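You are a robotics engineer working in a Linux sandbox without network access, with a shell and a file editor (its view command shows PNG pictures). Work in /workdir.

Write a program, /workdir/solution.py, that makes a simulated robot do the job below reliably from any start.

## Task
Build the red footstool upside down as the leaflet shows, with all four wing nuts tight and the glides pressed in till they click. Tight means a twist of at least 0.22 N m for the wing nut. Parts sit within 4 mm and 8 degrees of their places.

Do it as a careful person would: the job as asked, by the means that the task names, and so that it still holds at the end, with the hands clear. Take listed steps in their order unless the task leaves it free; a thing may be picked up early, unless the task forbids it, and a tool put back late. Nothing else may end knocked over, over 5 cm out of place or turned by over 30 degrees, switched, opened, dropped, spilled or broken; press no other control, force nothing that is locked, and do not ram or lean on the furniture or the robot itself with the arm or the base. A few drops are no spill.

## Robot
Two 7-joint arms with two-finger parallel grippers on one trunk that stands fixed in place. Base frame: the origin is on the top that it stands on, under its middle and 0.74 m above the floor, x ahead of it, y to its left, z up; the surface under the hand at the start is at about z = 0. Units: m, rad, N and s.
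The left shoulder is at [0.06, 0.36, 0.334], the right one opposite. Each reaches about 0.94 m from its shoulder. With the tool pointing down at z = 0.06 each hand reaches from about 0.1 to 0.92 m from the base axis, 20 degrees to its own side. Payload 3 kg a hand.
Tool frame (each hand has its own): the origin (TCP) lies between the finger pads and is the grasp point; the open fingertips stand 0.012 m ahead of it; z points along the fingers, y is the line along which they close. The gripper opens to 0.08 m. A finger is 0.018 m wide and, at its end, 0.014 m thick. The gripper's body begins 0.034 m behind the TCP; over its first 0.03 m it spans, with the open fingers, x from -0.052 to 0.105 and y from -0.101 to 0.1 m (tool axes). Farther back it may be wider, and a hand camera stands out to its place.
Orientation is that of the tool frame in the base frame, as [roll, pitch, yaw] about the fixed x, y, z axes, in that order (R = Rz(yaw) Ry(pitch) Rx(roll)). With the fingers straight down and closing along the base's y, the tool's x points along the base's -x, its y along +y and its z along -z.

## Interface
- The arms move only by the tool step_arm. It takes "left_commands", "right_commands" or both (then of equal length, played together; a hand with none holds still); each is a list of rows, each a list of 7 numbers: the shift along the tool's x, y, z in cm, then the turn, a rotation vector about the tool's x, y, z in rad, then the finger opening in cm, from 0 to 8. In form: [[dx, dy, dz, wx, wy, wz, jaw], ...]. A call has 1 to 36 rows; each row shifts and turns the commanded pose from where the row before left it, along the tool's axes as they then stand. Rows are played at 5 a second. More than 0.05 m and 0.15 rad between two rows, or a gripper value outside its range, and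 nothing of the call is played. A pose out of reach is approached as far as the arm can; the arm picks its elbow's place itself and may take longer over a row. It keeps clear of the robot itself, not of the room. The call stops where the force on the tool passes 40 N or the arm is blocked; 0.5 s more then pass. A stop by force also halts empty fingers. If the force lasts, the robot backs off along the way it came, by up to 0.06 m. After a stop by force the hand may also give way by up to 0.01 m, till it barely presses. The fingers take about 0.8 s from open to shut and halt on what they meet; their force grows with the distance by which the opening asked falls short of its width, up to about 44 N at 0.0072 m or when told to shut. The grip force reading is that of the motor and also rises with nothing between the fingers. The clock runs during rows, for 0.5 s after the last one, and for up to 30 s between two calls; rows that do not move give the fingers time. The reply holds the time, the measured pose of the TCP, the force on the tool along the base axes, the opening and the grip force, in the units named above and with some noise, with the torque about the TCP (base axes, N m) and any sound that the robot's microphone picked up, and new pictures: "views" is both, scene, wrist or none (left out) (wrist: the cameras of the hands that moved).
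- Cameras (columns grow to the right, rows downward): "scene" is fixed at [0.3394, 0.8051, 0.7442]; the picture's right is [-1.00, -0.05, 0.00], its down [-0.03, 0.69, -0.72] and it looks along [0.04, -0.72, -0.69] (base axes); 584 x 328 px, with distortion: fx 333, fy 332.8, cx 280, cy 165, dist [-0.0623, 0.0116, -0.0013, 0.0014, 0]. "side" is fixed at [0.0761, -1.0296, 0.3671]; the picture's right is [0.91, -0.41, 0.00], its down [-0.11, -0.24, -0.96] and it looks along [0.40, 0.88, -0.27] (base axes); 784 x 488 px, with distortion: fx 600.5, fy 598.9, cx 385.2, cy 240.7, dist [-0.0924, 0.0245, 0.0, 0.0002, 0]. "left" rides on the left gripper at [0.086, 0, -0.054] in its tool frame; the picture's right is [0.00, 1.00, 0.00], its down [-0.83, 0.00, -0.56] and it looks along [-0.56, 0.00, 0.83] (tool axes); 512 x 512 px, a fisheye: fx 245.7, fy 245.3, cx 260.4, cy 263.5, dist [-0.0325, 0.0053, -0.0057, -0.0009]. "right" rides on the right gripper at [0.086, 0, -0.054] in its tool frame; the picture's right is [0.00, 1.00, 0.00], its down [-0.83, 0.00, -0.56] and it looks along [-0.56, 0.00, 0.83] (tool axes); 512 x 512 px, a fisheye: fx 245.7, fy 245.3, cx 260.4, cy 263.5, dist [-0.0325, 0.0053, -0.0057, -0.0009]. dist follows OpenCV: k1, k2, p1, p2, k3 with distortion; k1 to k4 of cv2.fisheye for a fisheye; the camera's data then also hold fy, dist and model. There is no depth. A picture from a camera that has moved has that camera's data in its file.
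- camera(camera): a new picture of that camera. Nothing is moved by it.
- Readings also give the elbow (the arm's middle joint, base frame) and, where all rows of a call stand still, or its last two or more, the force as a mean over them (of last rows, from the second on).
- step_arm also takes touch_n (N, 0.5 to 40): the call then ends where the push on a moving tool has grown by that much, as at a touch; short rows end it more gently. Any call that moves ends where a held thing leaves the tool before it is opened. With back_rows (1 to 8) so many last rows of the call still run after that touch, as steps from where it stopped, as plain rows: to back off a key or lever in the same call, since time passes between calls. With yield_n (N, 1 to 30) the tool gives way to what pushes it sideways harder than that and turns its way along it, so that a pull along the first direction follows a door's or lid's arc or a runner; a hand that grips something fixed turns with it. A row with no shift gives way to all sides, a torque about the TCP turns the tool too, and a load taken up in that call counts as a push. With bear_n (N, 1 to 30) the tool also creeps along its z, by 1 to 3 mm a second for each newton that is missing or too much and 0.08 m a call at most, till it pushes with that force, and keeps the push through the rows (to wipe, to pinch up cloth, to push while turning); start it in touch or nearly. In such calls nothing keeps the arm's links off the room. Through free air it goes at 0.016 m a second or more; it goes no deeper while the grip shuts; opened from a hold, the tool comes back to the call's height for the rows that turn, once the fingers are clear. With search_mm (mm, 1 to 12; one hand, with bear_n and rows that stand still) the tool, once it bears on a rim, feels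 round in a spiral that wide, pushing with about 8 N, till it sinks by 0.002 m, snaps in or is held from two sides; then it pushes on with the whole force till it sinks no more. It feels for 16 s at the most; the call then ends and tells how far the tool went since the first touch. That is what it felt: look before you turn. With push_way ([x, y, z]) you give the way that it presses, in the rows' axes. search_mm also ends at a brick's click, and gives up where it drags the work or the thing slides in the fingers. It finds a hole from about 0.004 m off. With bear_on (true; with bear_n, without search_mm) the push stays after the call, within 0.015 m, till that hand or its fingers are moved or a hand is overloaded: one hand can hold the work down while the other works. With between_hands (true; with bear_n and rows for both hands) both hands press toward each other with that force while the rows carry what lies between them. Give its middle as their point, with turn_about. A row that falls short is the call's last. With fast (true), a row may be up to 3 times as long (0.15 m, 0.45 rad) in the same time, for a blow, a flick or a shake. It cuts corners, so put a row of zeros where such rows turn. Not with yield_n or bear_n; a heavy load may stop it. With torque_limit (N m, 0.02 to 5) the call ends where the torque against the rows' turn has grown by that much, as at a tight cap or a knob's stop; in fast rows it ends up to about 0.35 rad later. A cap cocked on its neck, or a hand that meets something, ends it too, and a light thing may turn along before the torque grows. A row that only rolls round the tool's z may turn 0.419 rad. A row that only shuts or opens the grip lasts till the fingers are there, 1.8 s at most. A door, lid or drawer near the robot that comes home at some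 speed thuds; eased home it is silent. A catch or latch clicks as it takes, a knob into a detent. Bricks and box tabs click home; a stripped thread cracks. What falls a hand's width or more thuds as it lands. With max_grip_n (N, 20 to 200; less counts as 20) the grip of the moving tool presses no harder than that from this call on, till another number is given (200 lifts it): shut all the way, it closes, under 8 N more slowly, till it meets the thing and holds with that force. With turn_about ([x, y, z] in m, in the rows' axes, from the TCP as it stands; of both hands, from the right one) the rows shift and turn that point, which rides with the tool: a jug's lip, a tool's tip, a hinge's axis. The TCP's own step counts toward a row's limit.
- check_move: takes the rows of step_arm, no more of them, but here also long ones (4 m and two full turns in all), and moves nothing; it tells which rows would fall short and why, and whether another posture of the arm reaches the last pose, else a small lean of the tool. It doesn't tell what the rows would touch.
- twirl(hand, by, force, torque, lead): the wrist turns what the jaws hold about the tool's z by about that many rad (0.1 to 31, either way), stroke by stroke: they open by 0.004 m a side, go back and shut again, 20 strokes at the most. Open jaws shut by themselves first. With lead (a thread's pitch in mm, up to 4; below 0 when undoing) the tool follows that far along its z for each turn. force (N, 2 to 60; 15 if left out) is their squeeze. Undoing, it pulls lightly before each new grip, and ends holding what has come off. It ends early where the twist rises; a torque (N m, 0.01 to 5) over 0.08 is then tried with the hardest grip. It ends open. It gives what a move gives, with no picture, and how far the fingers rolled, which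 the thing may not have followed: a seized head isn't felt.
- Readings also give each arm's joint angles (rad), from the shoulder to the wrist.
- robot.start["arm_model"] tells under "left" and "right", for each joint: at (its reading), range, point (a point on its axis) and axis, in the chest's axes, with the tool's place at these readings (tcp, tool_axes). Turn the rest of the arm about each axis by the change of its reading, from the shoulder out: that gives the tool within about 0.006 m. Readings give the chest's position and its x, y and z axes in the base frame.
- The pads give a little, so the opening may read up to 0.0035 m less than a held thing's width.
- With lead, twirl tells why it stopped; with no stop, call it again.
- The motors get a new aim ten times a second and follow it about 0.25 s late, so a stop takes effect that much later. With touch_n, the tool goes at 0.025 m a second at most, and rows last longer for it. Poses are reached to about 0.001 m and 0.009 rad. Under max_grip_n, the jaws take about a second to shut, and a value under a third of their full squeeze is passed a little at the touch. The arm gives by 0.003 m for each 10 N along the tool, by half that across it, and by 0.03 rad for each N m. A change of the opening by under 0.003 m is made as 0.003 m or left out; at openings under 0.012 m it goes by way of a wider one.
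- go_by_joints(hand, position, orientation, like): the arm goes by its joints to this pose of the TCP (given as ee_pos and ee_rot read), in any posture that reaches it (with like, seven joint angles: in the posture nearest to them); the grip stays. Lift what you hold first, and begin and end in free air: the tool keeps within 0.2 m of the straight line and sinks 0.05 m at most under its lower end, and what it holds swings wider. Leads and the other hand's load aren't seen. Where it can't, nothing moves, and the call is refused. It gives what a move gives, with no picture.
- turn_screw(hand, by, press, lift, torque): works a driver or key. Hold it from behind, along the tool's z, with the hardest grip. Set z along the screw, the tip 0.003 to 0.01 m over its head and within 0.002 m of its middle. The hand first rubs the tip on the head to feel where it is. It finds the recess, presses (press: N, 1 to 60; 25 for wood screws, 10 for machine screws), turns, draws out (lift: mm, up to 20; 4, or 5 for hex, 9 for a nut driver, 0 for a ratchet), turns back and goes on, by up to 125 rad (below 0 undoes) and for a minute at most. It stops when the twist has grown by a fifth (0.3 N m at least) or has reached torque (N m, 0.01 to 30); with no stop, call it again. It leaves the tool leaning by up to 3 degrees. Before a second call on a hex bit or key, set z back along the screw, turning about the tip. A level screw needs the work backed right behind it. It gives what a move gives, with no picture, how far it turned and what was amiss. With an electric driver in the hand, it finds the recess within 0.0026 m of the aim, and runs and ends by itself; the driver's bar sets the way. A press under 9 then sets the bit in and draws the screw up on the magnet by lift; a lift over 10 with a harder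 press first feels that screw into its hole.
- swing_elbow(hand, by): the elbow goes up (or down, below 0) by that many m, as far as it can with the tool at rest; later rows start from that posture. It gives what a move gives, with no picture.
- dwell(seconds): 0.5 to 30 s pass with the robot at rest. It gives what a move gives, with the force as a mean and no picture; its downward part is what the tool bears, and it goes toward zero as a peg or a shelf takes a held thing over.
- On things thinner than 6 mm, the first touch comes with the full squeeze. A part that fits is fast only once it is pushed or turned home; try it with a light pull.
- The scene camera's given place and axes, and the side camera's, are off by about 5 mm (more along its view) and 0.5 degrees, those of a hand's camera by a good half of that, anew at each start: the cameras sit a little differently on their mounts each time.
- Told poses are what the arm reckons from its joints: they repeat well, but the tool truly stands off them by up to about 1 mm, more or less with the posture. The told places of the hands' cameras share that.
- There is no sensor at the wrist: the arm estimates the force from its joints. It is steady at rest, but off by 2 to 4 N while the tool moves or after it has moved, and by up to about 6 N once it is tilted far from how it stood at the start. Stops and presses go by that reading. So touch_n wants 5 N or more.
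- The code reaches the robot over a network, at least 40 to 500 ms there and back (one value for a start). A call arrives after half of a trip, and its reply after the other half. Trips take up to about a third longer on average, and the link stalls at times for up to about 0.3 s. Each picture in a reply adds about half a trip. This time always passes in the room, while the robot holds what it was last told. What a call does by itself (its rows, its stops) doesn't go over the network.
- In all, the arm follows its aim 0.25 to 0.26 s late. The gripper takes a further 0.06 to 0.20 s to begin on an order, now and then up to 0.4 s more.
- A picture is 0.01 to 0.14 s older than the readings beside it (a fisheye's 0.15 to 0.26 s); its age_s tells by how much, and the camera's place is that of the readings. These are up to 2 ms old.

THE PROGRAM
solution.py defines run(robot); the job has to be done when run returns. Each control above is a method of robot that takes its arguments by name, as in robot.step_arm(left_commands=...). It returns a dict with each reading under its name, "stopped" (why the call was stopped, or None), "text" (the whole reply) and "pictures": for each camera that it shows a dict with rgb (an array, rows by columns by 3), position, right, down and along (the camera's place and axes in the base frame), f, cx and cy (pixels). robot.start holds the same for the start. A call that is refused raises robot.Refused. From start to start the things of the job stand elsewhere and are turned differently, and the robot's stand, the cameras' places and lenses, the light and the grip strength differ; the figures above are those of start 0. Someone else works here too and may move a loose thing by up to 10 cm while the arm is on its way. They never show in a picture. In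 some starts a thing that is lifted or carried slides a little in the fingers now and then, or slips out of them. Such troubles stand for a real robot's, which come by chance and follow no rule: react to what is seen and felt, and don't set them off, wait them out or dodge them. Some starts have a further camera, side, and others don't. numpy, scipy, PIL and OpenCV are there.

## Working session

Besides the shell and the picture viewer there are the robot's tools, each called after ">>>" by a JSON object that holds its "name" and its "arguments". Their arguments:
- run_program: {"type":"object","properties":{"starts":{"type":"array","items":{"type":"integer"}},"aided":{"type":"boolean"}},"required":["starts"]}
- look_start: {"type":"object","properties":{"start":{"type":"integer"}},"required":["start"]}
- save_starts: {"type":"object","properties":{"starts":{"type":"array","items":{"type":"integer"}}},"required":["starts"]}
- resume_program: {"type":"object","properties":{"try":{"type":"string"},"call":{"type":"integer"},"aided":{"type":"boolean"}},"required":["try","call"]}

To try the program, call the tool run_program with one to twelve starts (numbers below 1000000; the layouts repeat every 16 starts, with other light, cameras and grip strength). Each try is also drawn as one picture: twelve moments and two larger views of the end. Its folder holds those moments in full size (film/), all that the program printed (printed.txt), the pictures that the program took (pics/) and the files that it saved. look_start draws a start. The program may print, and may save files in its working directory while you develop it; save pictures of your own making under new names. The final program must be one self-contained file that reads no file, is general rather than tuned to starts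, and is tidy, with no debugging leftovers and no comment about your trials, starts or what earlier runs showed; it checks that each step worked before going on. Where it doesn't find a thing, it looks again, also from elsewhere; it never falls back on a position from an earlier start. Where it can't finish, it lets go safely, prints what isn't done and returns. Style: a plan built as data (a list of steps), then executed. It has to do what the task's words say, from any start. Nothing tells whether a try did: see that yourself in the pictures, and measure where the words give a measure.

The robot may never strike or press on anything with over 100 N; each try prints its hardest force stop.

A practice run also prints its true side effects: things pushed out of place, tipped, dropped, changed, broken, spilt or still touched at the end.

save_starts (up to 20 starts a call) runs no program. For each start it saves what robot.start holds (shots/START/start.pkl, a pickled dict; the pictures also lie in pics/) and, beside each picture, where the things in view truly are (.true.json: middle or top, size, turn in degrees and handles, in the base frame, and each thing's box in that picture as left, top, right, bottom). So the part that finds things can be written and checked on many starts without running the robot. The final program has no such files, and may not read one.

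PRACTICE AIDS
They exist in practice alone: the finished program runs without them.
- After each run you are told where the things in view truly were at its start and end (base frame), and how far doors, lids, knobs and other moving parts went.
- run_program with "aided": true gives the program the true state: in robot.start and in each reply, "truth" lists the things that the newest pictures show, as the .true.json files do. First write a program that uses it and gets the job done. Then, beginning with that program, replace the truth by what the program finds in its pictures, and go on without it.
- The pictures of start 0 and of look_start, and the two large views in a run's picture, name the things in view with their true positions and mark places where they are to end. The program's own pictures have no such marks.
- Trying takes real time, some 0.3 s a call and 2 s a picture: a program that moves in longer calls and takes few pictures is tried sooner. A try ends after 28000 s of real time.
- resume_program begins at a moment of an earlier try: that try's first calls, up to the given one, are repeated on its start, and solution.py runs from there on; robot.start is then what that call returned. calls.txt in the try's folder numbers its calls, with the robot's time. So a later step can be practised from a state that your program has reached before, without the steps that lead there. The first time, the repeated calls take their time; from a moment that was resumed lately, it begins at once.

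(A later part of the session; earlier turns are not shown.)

```bash
cd /workdir; python3 -c "
from PIL import Image
import json
for part in range(2):
    W=Image.new('RGB',(584*2,328*4))
    for i in range(8):
        im=Image.open(f'shots/{part*8+i}/pics/000_scene.png'); W.paste(im,((i%2)*584,(i//2)*328))
    W.save(f'pics/scene_all{part}.png')
for s in range(16):
    t=json.load(open(f'shots/{s}/pics/000_scene.true.json'))
    print('---',s)
    for o in t['things']: print('  ',o['name'],o['centre'],o['size'],o['yaw'],o['tilt'])
"
```

```text
--- 0
   padded footstool top [0.372, -0.058, 0.069] [0.29, 0.22, 0.138] -89.0 0
   turned leg [0.142, 0.068, 0.089] [0.044, 0.044, 0.178] 34.0 0
   turned leg [0.08, 0.122, 0.02] [0.044, 0.044, 0.178] 0.0 95
   turned leg [0.564, 0.24, 0.089] [0.044, 0.044, 0.178] -116.0 0
   turned leg [0.538, -0.052, 0.089] [0.044, 0.044, 0.178] -76.0 0
   long rail [0.438, -0.369, 0.024] [0.187, 0.016, 0.048] -69.0 0
   long rail [0.441, -0.546, 0.024] [0.187, 0.016, 0.048] 8.0 0
   notched rail [0.343, -0.323, 0.024] [0.117, 0.016, 0.048] -82.0 0
   notched rail [0.581, -0.371, 0.024] [0.117, 0.016, 0.048] -84.0 0
   long cleat [0.247, -0.346, 0.006] [0.236, 0.024, 0.012] 115.0 0
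   short cleat [0.176, -0.11, 0.006] [0.166, 0.024, 0.012] 66.0 0
   wing nut [0.245, 0.331, 0.01] [0.035, 0.014, 0.021] -48.0 0
   wing nut [0.539, 0.335, 0.01] [0.035, 0.014, 0.021] 169.0 0
   wing nut [0.203, 0.194, 0.01] [0.035, 0.014, 0.021] -172.0 0
   wing nut [0.15, 0.141, 0.01] [0.035, 0.014, 0.021] -86.0 0
   floor glide [0.209, 0.258, 0.011] [0.024, 0.024, 0.022] -118.0 0
--- 1
   padded footstool top [0.336, -0.069, 0.069] [0.29, 0.22, 0.138] -86.0 0
   turned leg [0.165, 0.142, 0.089] [0.044, 0.044, 0.178] -153.0 0
   turned leg [0.505, -0.143, 0.089] [0.044, 0.044, 0.178] -34.0 0
   turned leg [0.194, 0.373, 0.089] [0.044, 0.044, 0.178] 68.0 0
   turned leg [0.381, 0.087, 0.081] [0.044, 0.044, 0.178] 0.0 30
   long rail [0.439, -0.333, 0.024] [0.187, 0.016, 0.048] -89.0 0
   long rail [0.651, -0.301, 0.024] [0.187, 0.016, 0.048] 176.0 0
   notched rail [0.646, -0.392, 0.024] [0.117, 0.016, 0.048] -145.0 0
   notched rail [0.496, -0.489, 0.024] [0.117, 0.016, 0.048] 107.0 0
   long cleat [0.323, -0.37, 0.006] [0.236, 0.024, 0.012] -71.0 0
   short cleat [0.195, -0.311, 0.006] [0.166, 0.024, 0.012] 52.0 0
   wing nut [0.528, 0.045, 0.01] [0.035, 0.014, 0.021] -96.0 0
   wing nut [0.526, 0.322, 0.01] [0.035, 0.014, 0.021] 165.0 0
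   wing nut [0.22, 0.201, 0.01] [0.035, 0.014, 0.021] -165.0 0
   floor glide [0.153, -0.002, 0.011] [0.024, 0.024, 0.022] 40.0 0
   floor glide [0.269, 0.363, 0.011] [0.024, 0.024, 0.022] 35.0 0
--- 2
   padded footstool top [0.252, -0.081, 0.069] [0.29, 0.22, 0.138] -176.0 0
   turned leg [0.4, 0.429, 0.089] [0.044, 0.044, 0.178] -172.0 0
   turned leg [0.058, 0.099, 0.089] [0.044, 0.044, 0.178] -122.0 0
   turned leg [0.543, 0.327, 0.089] [0.044, 0.044, 0.178] 93.0 0
   turned leg [0.491, -0.087, 0.089] [0.044, 0.044, 0.178] -178.0 0
   long rail [0.452, -0.451, 0.024] [0.187, 0.016, 0.048] -171.0 0
   long rail [0.556, -0.367, 0.024] [0.187, 0.016, 0.048] 177.0 0
   notched rail [0.409, -0.282, 0.024] [0.117, 0.016, 0.048] -108.0 0
   notched rail [0.45, -0.554, 0.024] [0.117, 0.016, 0.048] -47.0 0
   long cleat [0.307, -0.42, 0.006] [0.236, 0.024, 0.012] -86.0 0
   short cleat [0.192, -0.406, 0.006] [0.166, 0.024, 0.012] 103.0 0
   wing nut [0.256, 0.356, 0.01] [0.035, 0.014, 0.021] -52.0 0
   wing nut [0.152, 0.217, 0.01] [0.035, 0.014, 0.021] 108.0 0
   wing nut [0.189, 0.143, 0.01] [0.035, 0.014, 0.021] -111.0 0
   wing nut [0.428, 0.082, 0.01] [0.035, 0.014, 0.021] -75.0 0
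   floor glide [0.025, 0.222, 0.011] [0.024, 0.024, 0.022] -65.0 0
--- 3
   padded footstool top [0.341, -0.062, 0.069] [0.29, 0.22, 0.138] -90.0 0
   turned leg [0.196, 0.444, 0.089] [0.044, 0.044, 0.178] 127.0 0
   turned leg [0.175, -0.012, 0.089] [0.044, 0.044, 0.178] 87.0 0
   turned leg [0.497, 0.015, 0.02] [0.044, 0.044, 0.178] 91.0 95
   turned leg [0.543, 0.233, 0.089] [0.044, 0.044, 0.178] 6.0 0
   long rail [0.338, -0.493, 0.024] [0.187, 0.016, 0.048] 13.0 0
   long rail [0.49, -0.376, 0.024] [0.187, 0.016, 0.048] -111.0 0
   notched rail [0.365, -0.59, 0.024] [0.117, 0.016, 0.048] -163.0 0
   notched rail [0.598, -0.337, 0.024] [0.117, 0.016, 0.048] 69.0 0
   long cleat [0.255, -0.431, 0.006] [0.236, 0.024, 0.012] 1.0 0
   short cleat [0.05, -0.215, 0.006] [0.166, 0.024, 0.012] -14.0 0
   wing nut [0.074, 0.229, 0.01] [0.035, 0.014, 0.021] -5.0 0
   wing nut [0.343, 0.375, 0.01] [0.035, 0.014, 0.021] -156.0 0
   wing nut [0.188, 0.107, 0.01] [0.035, 0.014, 0.021] 121.0 0
   wing nut [0.213, 0.228, 0.01] [0.035, 0.014, 0.021] 130.0 0
   floor glide [0.46, 0.325, 0.011] [0.024, 0.024, 0.022] 18.0 0
--- 4
   padded footstool top [0.362, -0.204, 0.069] [0.29, 0.22, 0.138] -92.0 0
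   turned leg [0.333, 0.258, 0.089] [0.044, 0.044, 0.178] 92.0 0
   turned leg [0.175, 0.204, 0.089] [0.044, 0.044, 0.178] 180.0 0
   turned leg [0.564, 0.017, 0.089] [0.044, 0.044, 0.178] 76.0 0
   turned leg [0.531, -0.09, 0.089] [0.044, 0.044, 0.178] 156.0 0
   long rail [0.455, -0.487, 0.024] [0.187, 0.016, 0.048] -86.0 0
   long rail [0.522, -0.473, 0.024] [0.187, 0.016, 0.048] -96.0 0
   notched rail [0.182, -0.24, 0.024] [0.117, 0.016, 0.048] 108.0 0
   notched rail [0.405, -0.596, 0.024] [0.117, 0.016, 0.048] -100.0 0
   long cleat [0.314, -0.512, 0.006] [0.236, 0.024, 0.012] -90.0 0
   short cleat [0.186, -0.509, 0.006] [0.166, 0.024, 0.012] 44.0 0
   wing nut [0.453, -0.03, 0.01] [0.035, 0.014, 0.021] 3.0 0
   wing nut [0.671, 0.047, 0.01] [0.035, 0.014, 0.021] 122.0 0
   wing nut [0.553, 0.166, 0.01] [0.035, 0.014, 0.021] -14.0 0
   wing nut [0.134, -0.032, 0.01] [0.035, 0.014, 0.021] -83.0 0
   floor glide [0.115, 0.03, 0.011] [0.024, 0.024, 0.022] 49.0 0
--- 5
   padded footstool top [0.358, -0.02, 0.069] [0.29, 0.22, 0.138] -90.0 0
   turned leg [0.245, 0.23, 0.027] [0.044, 0.044, 0.178] 147.0 86
   turned leg [0.558, 0.239, 0.089] [0.044, 0.044, 0.178] -169.0 0
   turned leg [0.55, 0.356, 0.089] [0.044, 0.044, 0.178] 90.0 0
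   turned leg [0.425, 0.416, 0.089] [0.044, 0.044, 0.178] 99.0 0
   long rail [0.471, -0.303, 0.024] [0.187, 0.016, 0.048] 136.0 0
   long rail [0.532, -0.113, 0.024] [0.187, 0.016, 0.048] -97.0 0
   notched rail [0.319, -0.313, 0.024] [0.117, 0.016, 0.048] -58.0 0
   notched rail [0.667, -0.319, 0.024] [0.117, 0.016, 0.048] -135.0 0
   long cleat [0.374, -0.475, 0.006] [0.236, 0.024, 0.012] 16.0 0
   short cleat [0.151, -0.218, 0.006] [0.166, 0.024, 0.012] -58.0 0
   wing nut [0.205, -0.092, 0.01] [0.035, 0.014, 0.021] 83.0 0
   wing nut [0.144, 0.104, 0.01] [0.035, 0.014, 0.021] -56.0 0
   wing nut [0.202, 0.129, 0.01] [0.035, 0.014, 0.021] 66.0 0
   wing nut [0.291, 0.448, 0.01] [0.035, 0.014, 0.021] 157.0 0
   floor glide [0.214, 0.349, 0.011] [0.024, 0.024, 0.022] 103.0 0
--- 6
   padded footstool top [0.377, 0.046, 0.069] [0.29, 0.22, 0.138] -159.0 0
   turned leg [0.571, 0.281, 0.089] [0.044, 0.044, 0.178] 108.0 0
   turned leg [0.356, 0.52, 0.02] [0.044, 0.044, 0.178] -175.0 95
   turned leg [0.657, 0.368, 0.089] [0.044, 0.044, 0.178] 19.0 0
   turned leg [0.449, 0.502, 0.089] [0.044, 0.044, 0.178] -158.0 0
   long rail [0.43, -0.281, 0.024] [0.187, 0.016, 0.048] -85.0 0
   long rail [0.515, -0.245, 0.024] [0.187, 0.016, 0.048] 105.0 0
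   notched rail [0.304, -0.235, 0.024] [0.117, 0.016, 0.048] 165.0 0
   notched rail [0.355, -0.367, 0.024] [0.117, 0.016, 0.048] -77.0 0
   long cleat [0.14, -0.199, 0.006] [0.236, 0.024, 0.012] -104.0 0
   short cleat [0.221, -0.393, 0.006] [0.166, 0.024, 0.012] -99.0 0
   wing nut [0.214, 0.428, 0.01] [0.035, 0.014, 0.021] -163.0 0
   wing nut [0.138, 0.019, 0.01] [0.035, 0.014, 0.021] 25.0 0
   wing nut [0.542, 0.368, 0.01] [0.035, 0.014, 0.021] -45.0 0
   wing nut [0.158, 0.295, 0.01] [0.035, 0.014, 0.021] 91.0 0
   floor glide [0.211, 0.371, 0.011] [0.024, 0.024, 0.022] 114.0 0
--- 7
   padded footstool top [0.358, 0.08, 0.069] [0.29, 0.22, 0.138] -90.0 0
   turned leg [0.196, 0.119, 0.089] [0.044, 0.044, 0.178] -177.0 0
   turned leg [0.389, 0.321, 0.096] [0.044, 0.044, 0.178] 90.0 0
   turned leg [0.554, 0.464, 0.089] [0.044, 0.044, 0.178] -160.0 0
   turned leg [0.525, 0.195, 0.089] [0.044, 0.044, 0.178] 32.0 0
   long rail [0.517, 0.004, 0.024] [0.187, 0.016, 0.048] -86.0 0
   long rail [0.497, -0.212, 0.024] [0.187, 0.016, 0.048] 76.0 0
   notched rail [0.146, -0.076, 0.024] [0.117, 0.016, 0.048] -84.0 0
   notched rail [0.495, -0.364, 0.024] [0.117, 0.016, 0.048] -16.0 0
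   long cleat [0.368, -0.221, 0.006] [0.236, 0.024, 0.012] -108.0 0
   short cleat [0.225, -0.256, 0.006] [0.166, 0.024, 0.012] 73.0 0
   wing nut [0.345, 0.565, 0.01] [0.035, 0.014, 0.021] 104.0 0
   wing nut [0.379, 0.512, 0.01] [0.035, 0.014, 0.021] -132.0 0
   wing nut [0.148, 0.539, 0.01] [0.035, 0.014, 0.021] 174.0 0
   wing nut [0.25, 0.369, 0.01] [0.035, 0.014, 0.021] 120.0 0
   floor glide [0.461, 0.255, 0.011] [0.024, 0.024, 0.022] 58.0 0
--- 8
   padded footstool top [0.339, 0.038, 0.069] [0.29, 0.22, 0.138] -92.0 0
   turned leg [0.389, 0.318, 0.096] [0.044, 0.044, 0.178] 91.0 0
   turned leg [0.396, 0.501, 0.089] [0.044, 0.044, 0.178] 103.0 0
   turned leg [0.547, 0.437, 0.089] [0.044, 0.044, 0.178] 151.0 0
   turned leg [0.545, 0.363, 0.089] [0.044, 0.044, 0.178] 102.0 0
   long rail [0.409, -0.26, 0.024] [0.187, 0.016, 0.048] -79.0 0
   long rail [0.549, 0.002, 0.024] [0.187, 0.016, 0.048] -93.0 0
   notched rail [0.481, -0.273, 0.024] [0.117, 0.016, 0.048] 87.0 0
   notched rail [0.419, -0.483, 0.024] [0.117, 0.016, 0.048] -134.0 0
   long cleat [0.293, -0.27, 0.006] [0.236, 0.024, 0.012] 98.0 0
   short cleat [0.142, -0.161, 0.006] [0.166, 0.024, 0.012] -8.0 0
   wing nut [0.225, 0.404, 0.01] [0.035, 0.014, 0.021] -92.0 0
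   wing nut [0.22, 0.229, 0.01] [0.035, 0.014, 0.021] -37.0 0
   wing nut [0.326, 0.53, 0.01] [0.035, 0.014, 0.021] -144.0 0
   wing nut [0.191, 0.349, 0.01] [0.035, 0.014, 0.021] 54.0 0
   floor glide [0.105, 0.235, 0.011] [0.024, 0.024, 0.022] -102.0 0
--- 9
   padded footstool top [0.381, -0.161, 0.069] [0.29, 0.22, 0.138] -87.0 0
   turned leg [0.389, 0.149, 0.096] [0.044, 0.044, 0.178] 90.0 0
   turned leg [0.198, -0.119, 0.089] [0.044, 0.044, 0.178] 173.0 0
   turned leg [0.555, -0.153, 0.089] [0.044, 0.044, 0.178] 100.0 0
   turned leg [0.159, 0.119, 0.089] [0.044, 0.044, 0.178] -147.0 0
   long rail [0.247, -0.54, 0.024] [0.187, 0.016, 0.048] -11.0 0
   long rail [0.482, -0.433, 0.024] [0.187, 0.016, 0.048] -106.0 0
   notched rail [0.372, -0.437, 0.024] [0.117, 0.016, 0.048] -102.0 0
   notched rail [0.452, -0.645, 0.024] [0.117, 0.016, 0.048] 141.0 0
   long cleat [0.214, -0.441, 0.006] [0.236, 0.024, 0.012] -1.0 0
   short cleat [0.12, -0.181, 0.006] [0.166, 0.024, 0.012] 79.0 0
   wing nut [0.148, -0.057, 0.01] [0.035, 0.014, 0.021] -31.0 0
   wing nut [0.224, -0.017, 0.01] [0.035, 0.014, 0.021] -159.0 0
   wing nut [0.45, 0.257, 0.01] [0.035, 0.014, 0.021] -57.0 0
   wing nut [0.186, 0.21, 0.01] [0.035, 0.014, 0.021] -39.0 0
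   floor glide [0.106, 0.21, 0.011] [0.024, 0.024, 0.022] -166.0 0
--- 10
   padded footstool top [0.347, -0.175, 0.069] [0.29, 0.22, 0.138] -94.0 0
   turned leg [0.537, -0.066, 0.089] [0.044, 0.044, 0.178] 84.0 0
   turned leg [0.516, -0.183, 0.089] [0.044, 0.044, 0.178] -24.0 0
   turned leg [0.672, 0.13, 0.089] [0.044, 0.044, 0.178] 162.0 0
   turned leg [0.16, -0.024, 0.089] [0.044, 0.044, 0.178] -2.0 0
   long rail [0.428, -0.5, 0.024] [0.187, 0.016, 0.048] -93.0 0
   long rail [0.528, -0.513, 0.024] [0.187, 0.016, 0.048] -102.0 0
   notched rail [0.365, -0.434, 0.024] [0.117, 0.016, 0.048] -91.0 0
   notched rail [0.245, -0.41, 0.024] [0.117, 0.016, 0.048] -101.0 0
   long cleat [0.29, -0.601, 0.006] [0.236, 0.024, 0.012] 106.0 0
   short cleat [0.19, -0.291, 0.006] [0.166, 0.024, 0.012] 95.0 0
   wing nut [0.443, 0.286, 0.01] [0.035, 0.014, 0.021] 83.0 0
   wing nut [0.228, 0.036, 0.01] [0.035, 0.014, 0.021] -175.0 0
   wing nut [0.162, 0.049, 0.01] [0.035, 0.014, 0.021] 67.0 0
   floor glide [0.055, 0.067, 0.011] [0.024, 0.024, 0.022] -90.0 0
   floor glide [0.418, 0.336, 0.011] [0.024, 0.024, 0.022] -73.0 0
--- 11
   padded footstool top [0.364, 0.016, 0.069] [0.29, 0.22, 0.138] -90.0 0
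   turned leg [0.088, 0.201, 0.089] [0.044, 0.044, 0.178] -160.0 0
   turned leg [0.522, 0.178, 0.089] [0.044, 0.044, 0.178] -85.0 0
   turned leg [0.209, 0.08, 0.089] [0.044, 0.044, 0.178] -92.0 0
   turned leg [0.409, 0.447, 0.089] [0.044, 0.044, 0.178] 115.0 0
   long rail [0.397, -0.263, 0.024] [0.187, 0.016, 0.048] -110.0 0
   long rail [0.565, -0.281, 0.024] [0.187, 0.016, 0.048] 164.0 0
   notched rail [0.097, -0.155, 0.024] [0.117, 0.016, 0.048] 102.0 0
   notched rail [0.406, -0.418, 0.024] [0.117, 0.016, 0.048] 4.0 0
   long cleat [0.311, -0.298, 0.006] [0.236, 0.024, 0.012] -88.0 0
   short cleat [0.191, -0.163, 0.006] [0.166, 0.024, 0.012] -109.0 0
   wing nut [0.443, 0.195, 0.01] [0.035, 0.014, 0.021] -9.0 0
   wing nut [0.226, -0.013, 0.01] [0.035, 0.014, 0.021] -76.0 0
   wing nut [0.179, 0.296, 0.01] [0.035, 0.014, 0.021] 34.0 0
   wing nut [0.227, 0.38, 0.01] [0.035, 0.014, 0.021] 167.0 0
   floor glide [0.289, 0.463, 0.011] [0.024, 0.024, 0.022] 146.0 0
--- 12
   padded footstool top [0.309, 0.074, 0.069] [0.29, 0.22, 0.138] -85.0 0
   turned leg [0.489, 0.183, 0.089] [0.044, 0.044, 0.178] -38.0 0
   turned leg [0.139, 0.116, 0.089] [0.044, 0.044, 0.178] -174.0 0
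   turned leg [0.438, 0.163, 0.02] [0.044, 0.044, 0.178] -4.0 95
   turned leg [0.571, 0.365, 0.089] [0.044, 0.044, 0.178] 8.0 0
   long rail [0.359, -0.298, 0.024] [0.187, 0.016, 0.048] -91.0 0
   long rail [0.456, -0.307, 0.024] [0.187, 0.016, 0.048] 56.0 0
   notched rail [0.405, -0.124, 0.024] [0.117, 0.016, 0.048] 169.0 0
   notched rail [0.308, -0.238, 0.024] [0.117, 0.016, 0.048] -90.0 0
   long cleat [0.255, -0.223, 0.006] [0.236, 0.024, 0.012] -90.0 0
   short cleat [0.01, -0.22, 0.006] [0.166, 0.024, 0.012] -42.0 0
   wing nut [0.477, 0.483, 0.01] [0.035, 0.014, 0.021] 60.0 0
   wing nut [0.341, 0.527, 0.01] [0.035, 0.014, 0.021] -155.0 0
   wing nut [0.397, 0.494, 0.01] [0.035, 0.014, 0.021] -107.0 0
   wing nut [0.18, 0.387, 0.01] [0.035, 0.014, 0.021] -114.0 0
   floor glide [0.251, 0.584, 0.011] [0.024, 0.024, 0.022] -63.0 0
--- 13
   padded footstool top [0.358, -0.149, 0.069] [0.29, 0.22, 0.138] -92.0 0
   turned leg [0.151, -0.189, 0.089] [0.044, 0.044, 0.178] -51.0 0
   turned leg [0.32, 0.327, 0.089] [0.044, 0.044, 0.178] 145.0 0
   turned leg [0.562, 0.156, 0.089] [0.044, 0.044, 0.178] -174.0 0
   turned leg [0.534, 0.242, 0.089] [0.044, 0.044, 0.178] 168.0 0
   long rail [0.445, -0.451, 0.024] [0.187, 0.016, 0.048] -80.0 0
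   long rail [0.515, -0.502, 0.024] [0.187, 0.016, 0.048] 92.0 0
   notched rail [0.384, -0.404, 0.024] [0.117, 0.016, 0.048] -96.0 0
   notched rail [0.339, -0.687, 0.024] [0.117, 0.016, 0.048] -143.0 0
   long cleat [0.291, -0.602, 0.006] [0.236, 0.024, 0.012] 0.0 0
   short cleat [0.184, -0.456, 0.006] [0.166, 0.024, 0.012] -36.0 0
   wing nut [0.522, -0.064, 0.01] [0.035, 0.014, 0.021] -167.0 0
   wing nut [0.024, 0.143, 0.01] [0.035, 0.014, 0.021] -29.0 0
   wing nut [0.278, 0.265, 0.01] [0.035, 0.014, 0.021] -152.0 0
   wing nut [0.395, 0.233, 0.01] [0.035, 0.014, 0.021] 56.0 0
   floor glide [0.115, -0.092, 0.011] [0.024, 0.024, 0.022] 138.0 0
--- 14
   padded footstool top [0.372, 0.005, 0.069] [0.29, 0.22, 0.138] -89.0 0
   turned leg [0.609, 0.327, 0.089] [0.044, 0.044, 0.178] -161.0 0
   turned leg [0.469, 0.434, 0.089] [0.044, 0.044, 0.178] -169.0 0
   turned leg [0.191, 0.445, 0.089] [0.044, 0.044, 0.178] -25.0 0
   turned leg [0.534, 0.182, 0.089] [0.044, 0.044, 0.178] 85.0 0
   long rail [0.448, -0.252, 0.024] [0.187, 0.016, 0.048] -86.0 0
   long rail [0.594, -0.323, 0.024] [0.187, 0.016, 0.048] 127.0 0
   notched rail [0.381, -0.293, 0.024] [0.117, 0.016, 0.048] 107.0 0
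   notched rail [0.464, -0.419, 0.024] [0.117, 0.016, 0.048] -63.0 0
   long cleat [0.293, -0.279, 0.006] [0.236, 0.024, 0.012] -101.0 0
   short cleat [0.147, -0.157, 0.006] [0.166, 0.024, 0.012] 84.0 0
   wing nut [0.186, 0.263, 0.01] [0.035, 0.014, 0.021] 135.0 0
   wing nut [0.217, 0.011, 0.01] [0.035, 0.014, 0.021] 76.0 0
   wing nut [0.087, 0.128, 0.01] [0.035, 0.014, 0.021] -35.0 0
   wing nut [0.271, 0.453, 0.01] [0.035, 0.014, 0.021] 169.0 0
   floor glide [0.292, 0.52, 0.011] [0.024, 0.024, 0.022] 50.0 0
--- 15
   padded footstool top [0.292, -0.117, 0.069] [0.29, 0.22, 0.138] -88.0 0
   turned leg [0.342, 0.315, 0.089] [0.044, 0.044, 0.178] -56.0 0
   turned leg [-0.007, 0.146, 0.089] [0.044, 0.044, 0.178] 68.0 0
   turned leg [0.563, 0.159, 0.089] [0.044, 0.044, 0.178] 121.0 0
   turned leg [0.511, -0.013, 0.089] [0.044, 0.044, 0.178] 21.0 0
   long rail [0.415, -0.425, 0.024] [0.187, 0.016, 0.048] -87.0 0
   long rail [0.474, -0.389, 0.024] [0.187, 0.016, 0.048] 94.0 0
   notched rail [0.342, -0.489, 0.024] [0.117, 0.016, 0.048] 70.0 0
   notched rail [0.383, -0.642, 0.024] [0.117, 0.016, 0.048] 23.0 0
   long cleat [0.279, -0.45, 0.006] [0.236, 0.024, 0.012] -87.0 0
   short cleat [0.187, -0.427, 0.006] [0.166, 0.024, 0.012] 88.0 0
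   wing nut [0.075, -0.059, 0.01] [0.035, 0.014, 0.021] 90.0 0
   wing nut [0.137, -0.246, 0.01] [0.035, 0.014, 0.021] 15.0 0
   wing nut [0.16, 0.088, 0.01] [0.035, 0.014, 0.021] 161.0 0
   wing nut [0.215, 0.32, 0.01] [0.035, 0.014, 0.021] -132.0 0
   floor glide [0.036, -0.075, 0.011] [0.024, 0.024, 0.022] -87.0 0
```

View /workdir/pics/scene_all0.png

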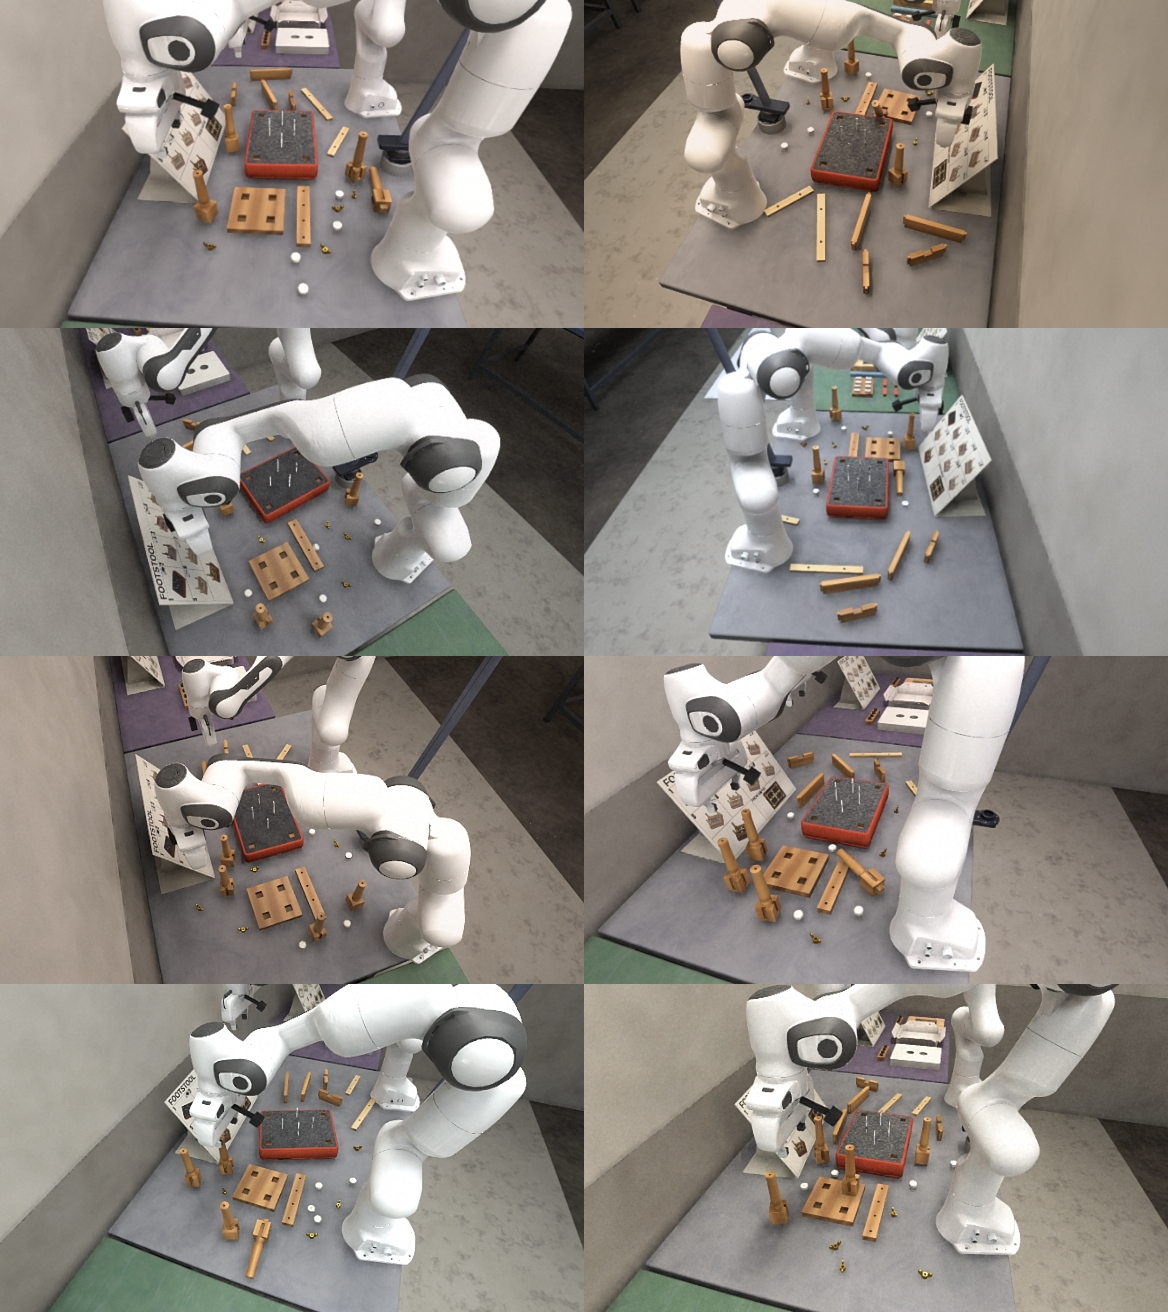

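View /workdir/pics/scene_all1.png

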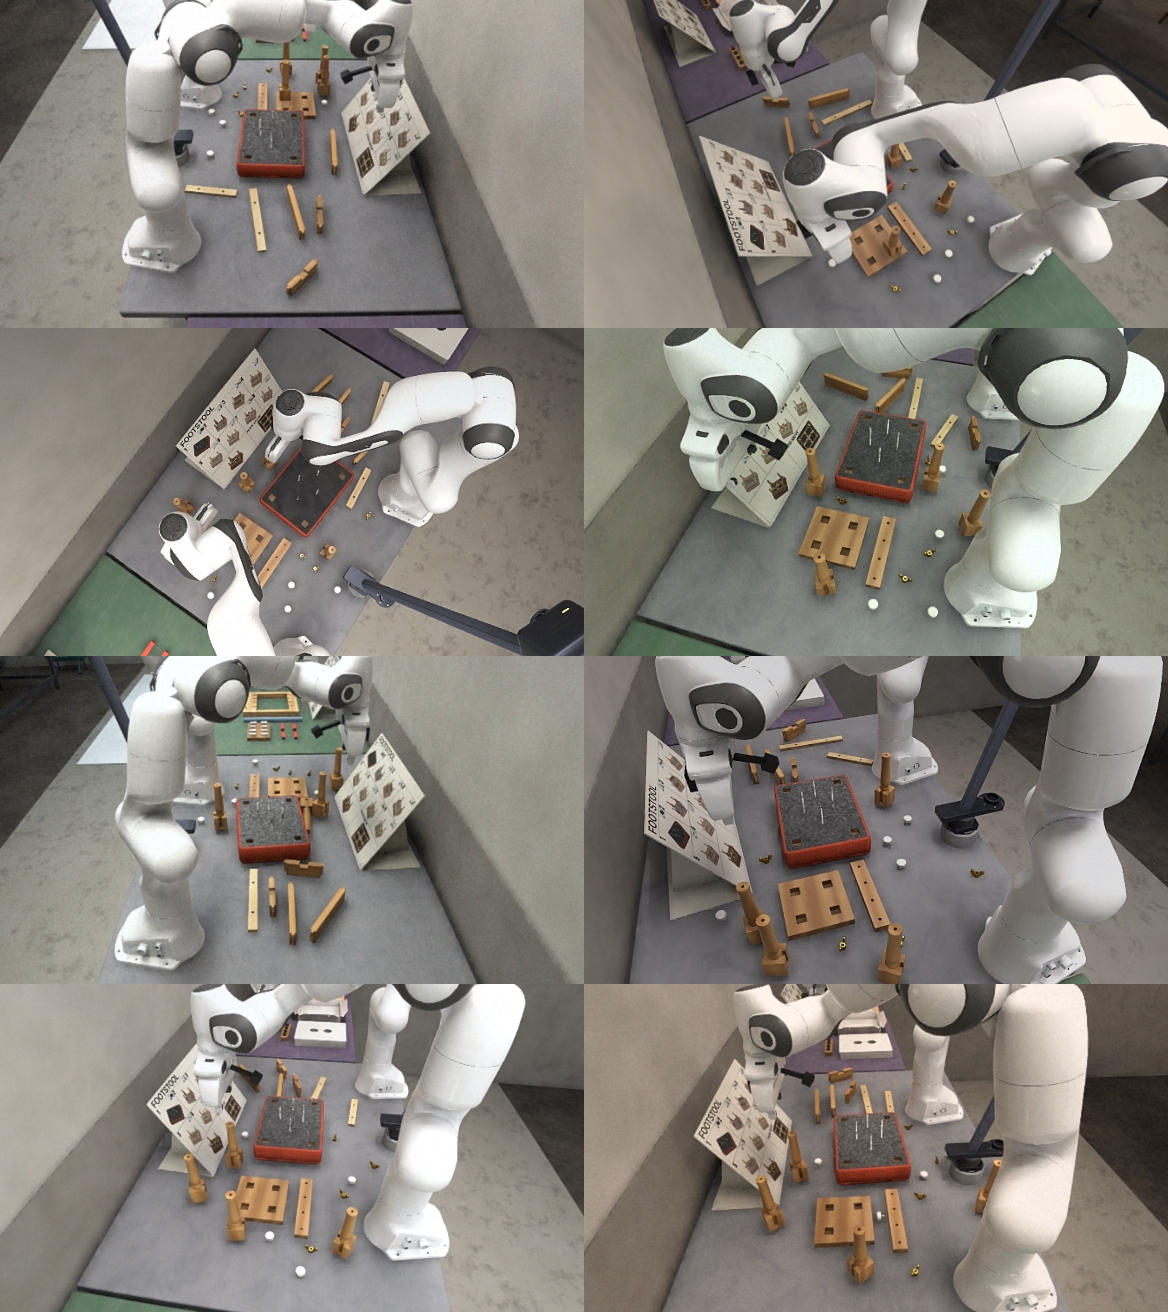

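```bash
cd /workdir; mkdir -p dev; cat > dev/lib0.py <<'EOF'
import numpy as np, cv2, pickle
from scipy.spatial.transform import Rotation as Rot

def rpy(r): return Rot.from_euler('xyz', r).as_matrix()
def rz(a): return Rot.from_euler('z', a).as_matrix()
DOWN = np.diag([-1., 1., -1.])
def down(yaw=0., pitch=0.):
    """tool down; yaw about base z; pitch about tool y"""
    return rz(yaw) @ DOWN @ Rot.from_euler('y', pitch).as_matrix()
CAM_P = np.array([0.086, 0, -0.054])
CAM_A = np.array([-0.56, 0, 0.83]); CAM_A /= np.linalg.norm(CAM_A)

class Arm:
    def __init__(s, robot, hand):
        s.robot, s.hand = robot, hand
        s.take(robot.start); s.jaw = 8.0
        s.sync()
    def take(s, r):
        s.r = r
        s.pos = np.array(r[s.hand + '_ee_pos']); s.rot = rpy(r[s.hand + '_ee_rot'])
    def sync(s):
        s.p, s.R = s.pos.copy(), s.rot.copy()
    def rows(s, p, R, step=0.04, turn=0.14, jaw=None):
        jaw = s.jaw if jaw is None else jaw
        w = Rot.from_matrix(s.R.T @ R).as_rotvec()
        n = int(max(1, np.ceil(np.linalg.norm(p - s.p) / step), np.ceil(np.linalg.norm(w) / turn)))
        out = []; Rc = s.R
        for i in range(n):
            out.append([*(Rc.T @ (p - s.p) / n * 100), *(w / n), jaw])
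            Rc = Rc @ Rot.from_rotvec(w / n).as_matrix()
        return [[float(v) for v in r] for r in out]
    def go(s, p, R=None, step=0.04, turn=0.14, jaw=None, **kw):
        p = np.array(p, float); R = s.R if R is None else R
        rows = s.rows(p, R, step, turn, jaw)
        if jaw is not None: s.jaw = jaw
        while rows:
            r = s.robot.step_arm(**{s.hand + '_commands': rows[:36]}, **kw)
            rows = rows[36:]
            s.take(r)
            if r['stopped']: break
        s.p, s.R = p, R
        if r['stopped']:
            print('stopped', r['stopped']); s.sync()
        e = np.linalg.norm(s.pos - p)
        if e > 0.003: print(s.hand, 'short by', e, r['text']); s.sync()
        return r
    def cam_pose(s, target, yaw, pitch, dist):
        R = down(yaw, pitch)
        return np.array(target) - R @ (CAM_A * dist + CAM_P), R
    def pic(s, name=None):
        r = s.robot.camera(camera=s.hand)
        p = r['pictures'][s.hand]
        if name: pickle.dump(p, open(name + '.pkl', 'wb'))
        return p
EOF
cat dev/lib0.py > solution.py; cat >> solution.py <<'EOF'

def run(robot):
    L, R = Arm(robot, 'left'), Arm(robot, 'right')
    L.go([0.45, 0.45, 0.35])
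    # leaflet
    R.go([0.45, -0.1, 0.38], down(0, 0))
    for (y, z, x) in [(-0.02, 0.17, 0.72), (0.06, 0.22, 0.74), (-0.1, 0.22, 0.74)]:
        p, M = R.cam_pose([x, y, z], 0, -0.35, 0.25)
        print(p, M @ CAM_A)
        r = R.go(p, M)
        print(r['text'])
        R.pic()
    print(robot.camera(camera='scene')['text'])
    robot.camera(camera='side')
EOF
```

```text
(no output)
```

>>> {"name": "run_program", "arguments": {"starts": [0]}}

```text
start 0: the program ran to its end; ended at 13 s after 10 calls; force stops 0; side effects: none; picture: runs/002_start0/film.png
truly, at the start (base frame, m): padded footstool top middle [0.372, -0.058, 0.069], turned -89.0 degrees; turned leg middle [0.142, 0.068, 0.089], turned 34.0 degrees; turned leg middle [0.08, 0.122, 0.02], turned 0.0 degrees; turned leg middle [0.564, 0.24, 0.089], turned -116.0 degrees; turned leg middle [0.538, -0.052, 0.089], turned -76.0 degrees; long rail middle [0.438, -0.369, 0.024], turned -69.0 degrees; long rail middle [0.441, -0.546, 0.024], turned 8.0 degrees; notched rail middle [0.343, -0.323, 0.024], turned -82.0 degrees; notched rail middle [0.581, -0.371, 0.024], turned -84.0 degrees; long cleat middle [0.247, -0.346, 0.006], turned 115.0 degrees; short cleat middle [0.176, -0.11, 0.006], turned 66.0 degrees; wing nut middle [0.245, 0.331, 0.01], turned -48.0 degrees; wing nut middle [0.539, 0.335, 0.01], turned 169.0 degrees; wing nut middle [0.203, 0.194, 0.01], turned -172.0 degrees; wing nut middle [0.15, 0.141, 0.01], turned -86.0 degrees; floor glide middle [0.209, 0.258, 0.011], turned -118.0 degrees
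truly, at the end (base frame, m): padded footstool top middle [0.372, -0.058, 0.069], turned -89.0 degrees; turned leg middle [0.142, 0.068, 0.089], turned 34.0 degrees; turned leg middle [0.08, 0.122, 0.02], turned 0.0 degrees; turned leg middle [0.564, 0.24, 0.089], turned -116.0 degrees; turned leg middle [0.538, -0.052, 0.089], turned -76.0 degrees; long rail middle [0.438, -0.369, 0.024], turned -69.0 degrees; long rail middle [0.441, -0.546, 0.024], turned 8.0 degrees; notched rail middle [0.343, -0.323, 0.024], turned -82.0 degrees; notched rail middle [0.581, -0.371, 0.024], turned -84.0 degrees; long cleat middle [0.247, -0.346, 0.006], turned 115.0 degrees; short cleat middle [0.176, -0.11, 0.006], turned 66.0 degrees; wing nut middle [0.245, 0.331, 0.01], turned -48.0 degrees; wing nut middle [0.539, 0.335, 0.01], turned 169.0 degrees; wing nut middle [0.203, 0.194, 0.01], turned -172.0 degrees; wing nut middle [0.15, 0.141, 0.01], turned -86.0 degrees; floor glide middle [0.209, 0.258, 0.011], turned -118.0 degrees
 [0.45, 0.45, 0.3497]
left_ee_rot: [3.141, 0.002, 3.14]
left_contact_force: [0.6, -1.5, 1.1]
left_ft_torque: [0.17, -0.01, 0.01]
left_gripper_width: 0.0801
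left_grip_force: 0.0
left_joint angles: [-0.07, -0.473, -0.143, 2.498, -0.073, 1.112, -0.166]
left_elbow: [-0.012, 0.3669, 0.653]
right_ee_pos: [0.6169, -0.0195, 0.2957]
right_ee_rot: [-3.135, 0.349, -3.135]
right_contact_force: [-0.5, -2.1, -0.7]
right_ft_torque: [0.24, 0.02, 0.09]
right_gripper_width: 0.0801
right_grip_force: 0.1
right_joint angles: [0.325, 0.23, 0.265, 1.962, -0.394, 0.7, 0.841]
right_elbow: [0.1951, -0.2921, 0.6239]
right joints allow a turn about the tool's z of: [1.222, -4.887]
chest position: [0.0, -0.0, 0.3341]
chest axes: [[1.0, 0.0, 0.0], [0.0, 1.0, 0.0], [0.0, 0.0, 1.0]]
[0.63689192 0.06       0.34549393] [ 0.80964248  0.         -0.58692338]
time: 8.3
left_ee_pos: [0.45, 0.4502, 0.3497]
left_ee_rot: [3.141, 0.0, 3.14]
left_contact_force: [1.1, -1.2, 0.7]
left_ft_torque: [0.11, 0.01, -0.03]
left_gripper_width: 0.0801
left_grip_force: 0.0
left_joint angles: [-0.07, -0.473, -0.143, 2.498, -0.073, 1.112, -0.168]
left_elbow: [-0.012, 0.3669, 0.653]
right_ee_pos: [0.6364, 0.0599, 0.3456]
right_ee_rot: [-3.141, 0.349, -3.138]
right_contact_force: [-0.3, 0.3, 2.3]
right_ft_torque: [-0.07, 0.09, 0.09]
right_gripper_width: 0.0801
right_grip_force: 0.0
right_joint angles: [0.422, 0.375, 0.291, 1.623, -0.407, 0.918, 0.887]
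right_elbow: [0.2231, -0.2608, 0.599]
right joints allow a turn about the tool's z of: [1.222, -4.712]
chest position: [0.0, -0.0, 0.3341]
chest axes: [[1.0, 0.0001, 0.0], [-0.0001, 1.0, 0.0], [0.0, 0.0, 1.0]]
[ 0.63689192 -0.1         0.34549393] [ 0.80964248  0.         -0.58692338]
time: 10.6
left_ee_pos: [0.4501, 0.4499, 0.3496]
left_ee_rot: [3.141, 0.0, 3.14]
left_contact_force: [1.2, -0.8, 0.5]
left_ft_torque: [0.18, 0.05, 0.0]
left_gripper_width: 0.0801
left_grip_force: 0.1
left_joint angles: [-0.07, -0.471, -0.143, 2.498, -0.072, 1.112, -0.168]
left_elbow: [-0.0108, 0.367, 0.6529]
right_ee_pos: [0.6369, -0.1002, 0.3457]
right_ee_rot: [3.136, 0.349, -3.138]
right_contact_force: [0.5, -0.2, 0.5]
right_ft_torque: [0.07, 0.18, 0.0]
right_gripper_width: 0.0801
right_grip_force: 0.0
right_joint angles: [0.218, 0.101, 0.236, 2.009, -0.253, 0.731, 0.607]
right_elbow: [0.1649, -0.3169, 0.6402]
right joints allow a turn about the tool's z of: [1.396, -4.189]
chest position: [0.0, -0.0, 0.3341]
chest axes: [[1.0, -0.0001, 0.0], [0.0001, 1.0, 0.0], [0.0, 0.0, 1.0]]
taken
```

```bash
cd /workdir; ls -R runs/002_start0; cat runs/002_start0/calls.txt
```

```text
runs/002_start0:
calls.txt
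film
film.png
pics
printed.txt
solution.py

runs/002_start0/film:
00_0s.png
01_0s.png
02_6s.png
03_6s.png
04_6s.png
05_11s.png
06_11s.png
07_12s.png
08_12s.png
09_12s.png
10_13s.png
11_13s.png

runs/002_start0/pics:
000_left.json
000_left.png
000_right.json
000_right.png
000_scene.json
000_scene.png
000_side.json
000_side.png
005_right.json
005_right.png
007_right.json
007_right.png
009_right.json
009_right.png
011_scene.json
011_scene.png
012_side.json
012_side.png
1 1.9 s step_arm
2 3.8 s step_arm
3 5.9 s step_arm
4 6.3 s camera
5 8.3 s step_arm
6 8.7 s camera
7 10.6 s step_arm
8 11.0 s camera
9 11.6 s camera
10 12.2 s camera
```

```bash
cd /workdir; python3 -c "
from PIL import Image
W=Image.new('RGB',(1536,512))
for i,n in enumerate(['005','007','009']):
    W.paste(Image.open(f'runs/002_start0/pics/{n}_right.png').rotate(180),(i*512,0))
W.save('pics/a.png')"
```

```text
(no output)
```

View /workdir/pics/a.png

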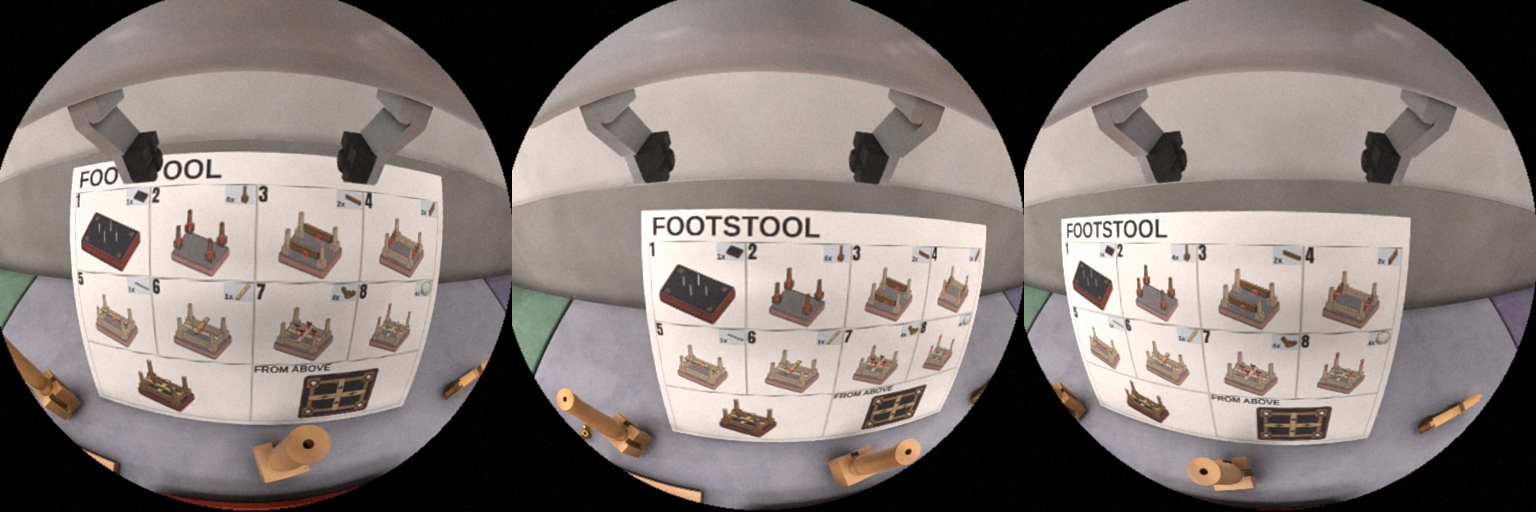

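View /workdir/runs/002_start0/film.png

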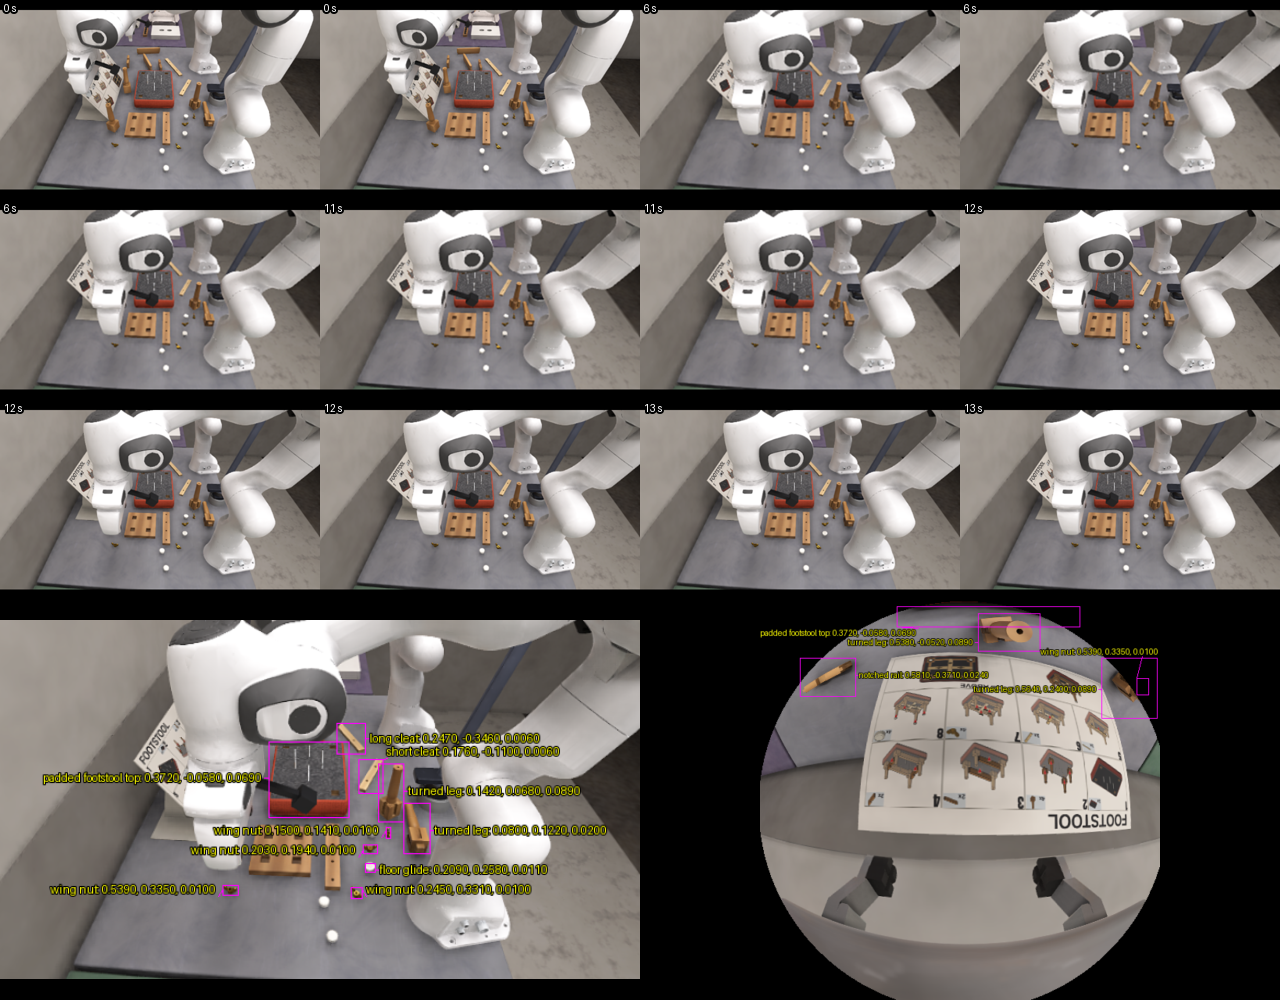

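```bash
cd /workdir; python3 -c "
from PIL import Image
im=Image.open(f'runs/002_start0/pics/005_right.png').rotate(180).crop((60,150,460,440)).resize((1600,1160),Image.LANCZOS)
im.save('pics/a.png')"
```

```text
(no output)
```

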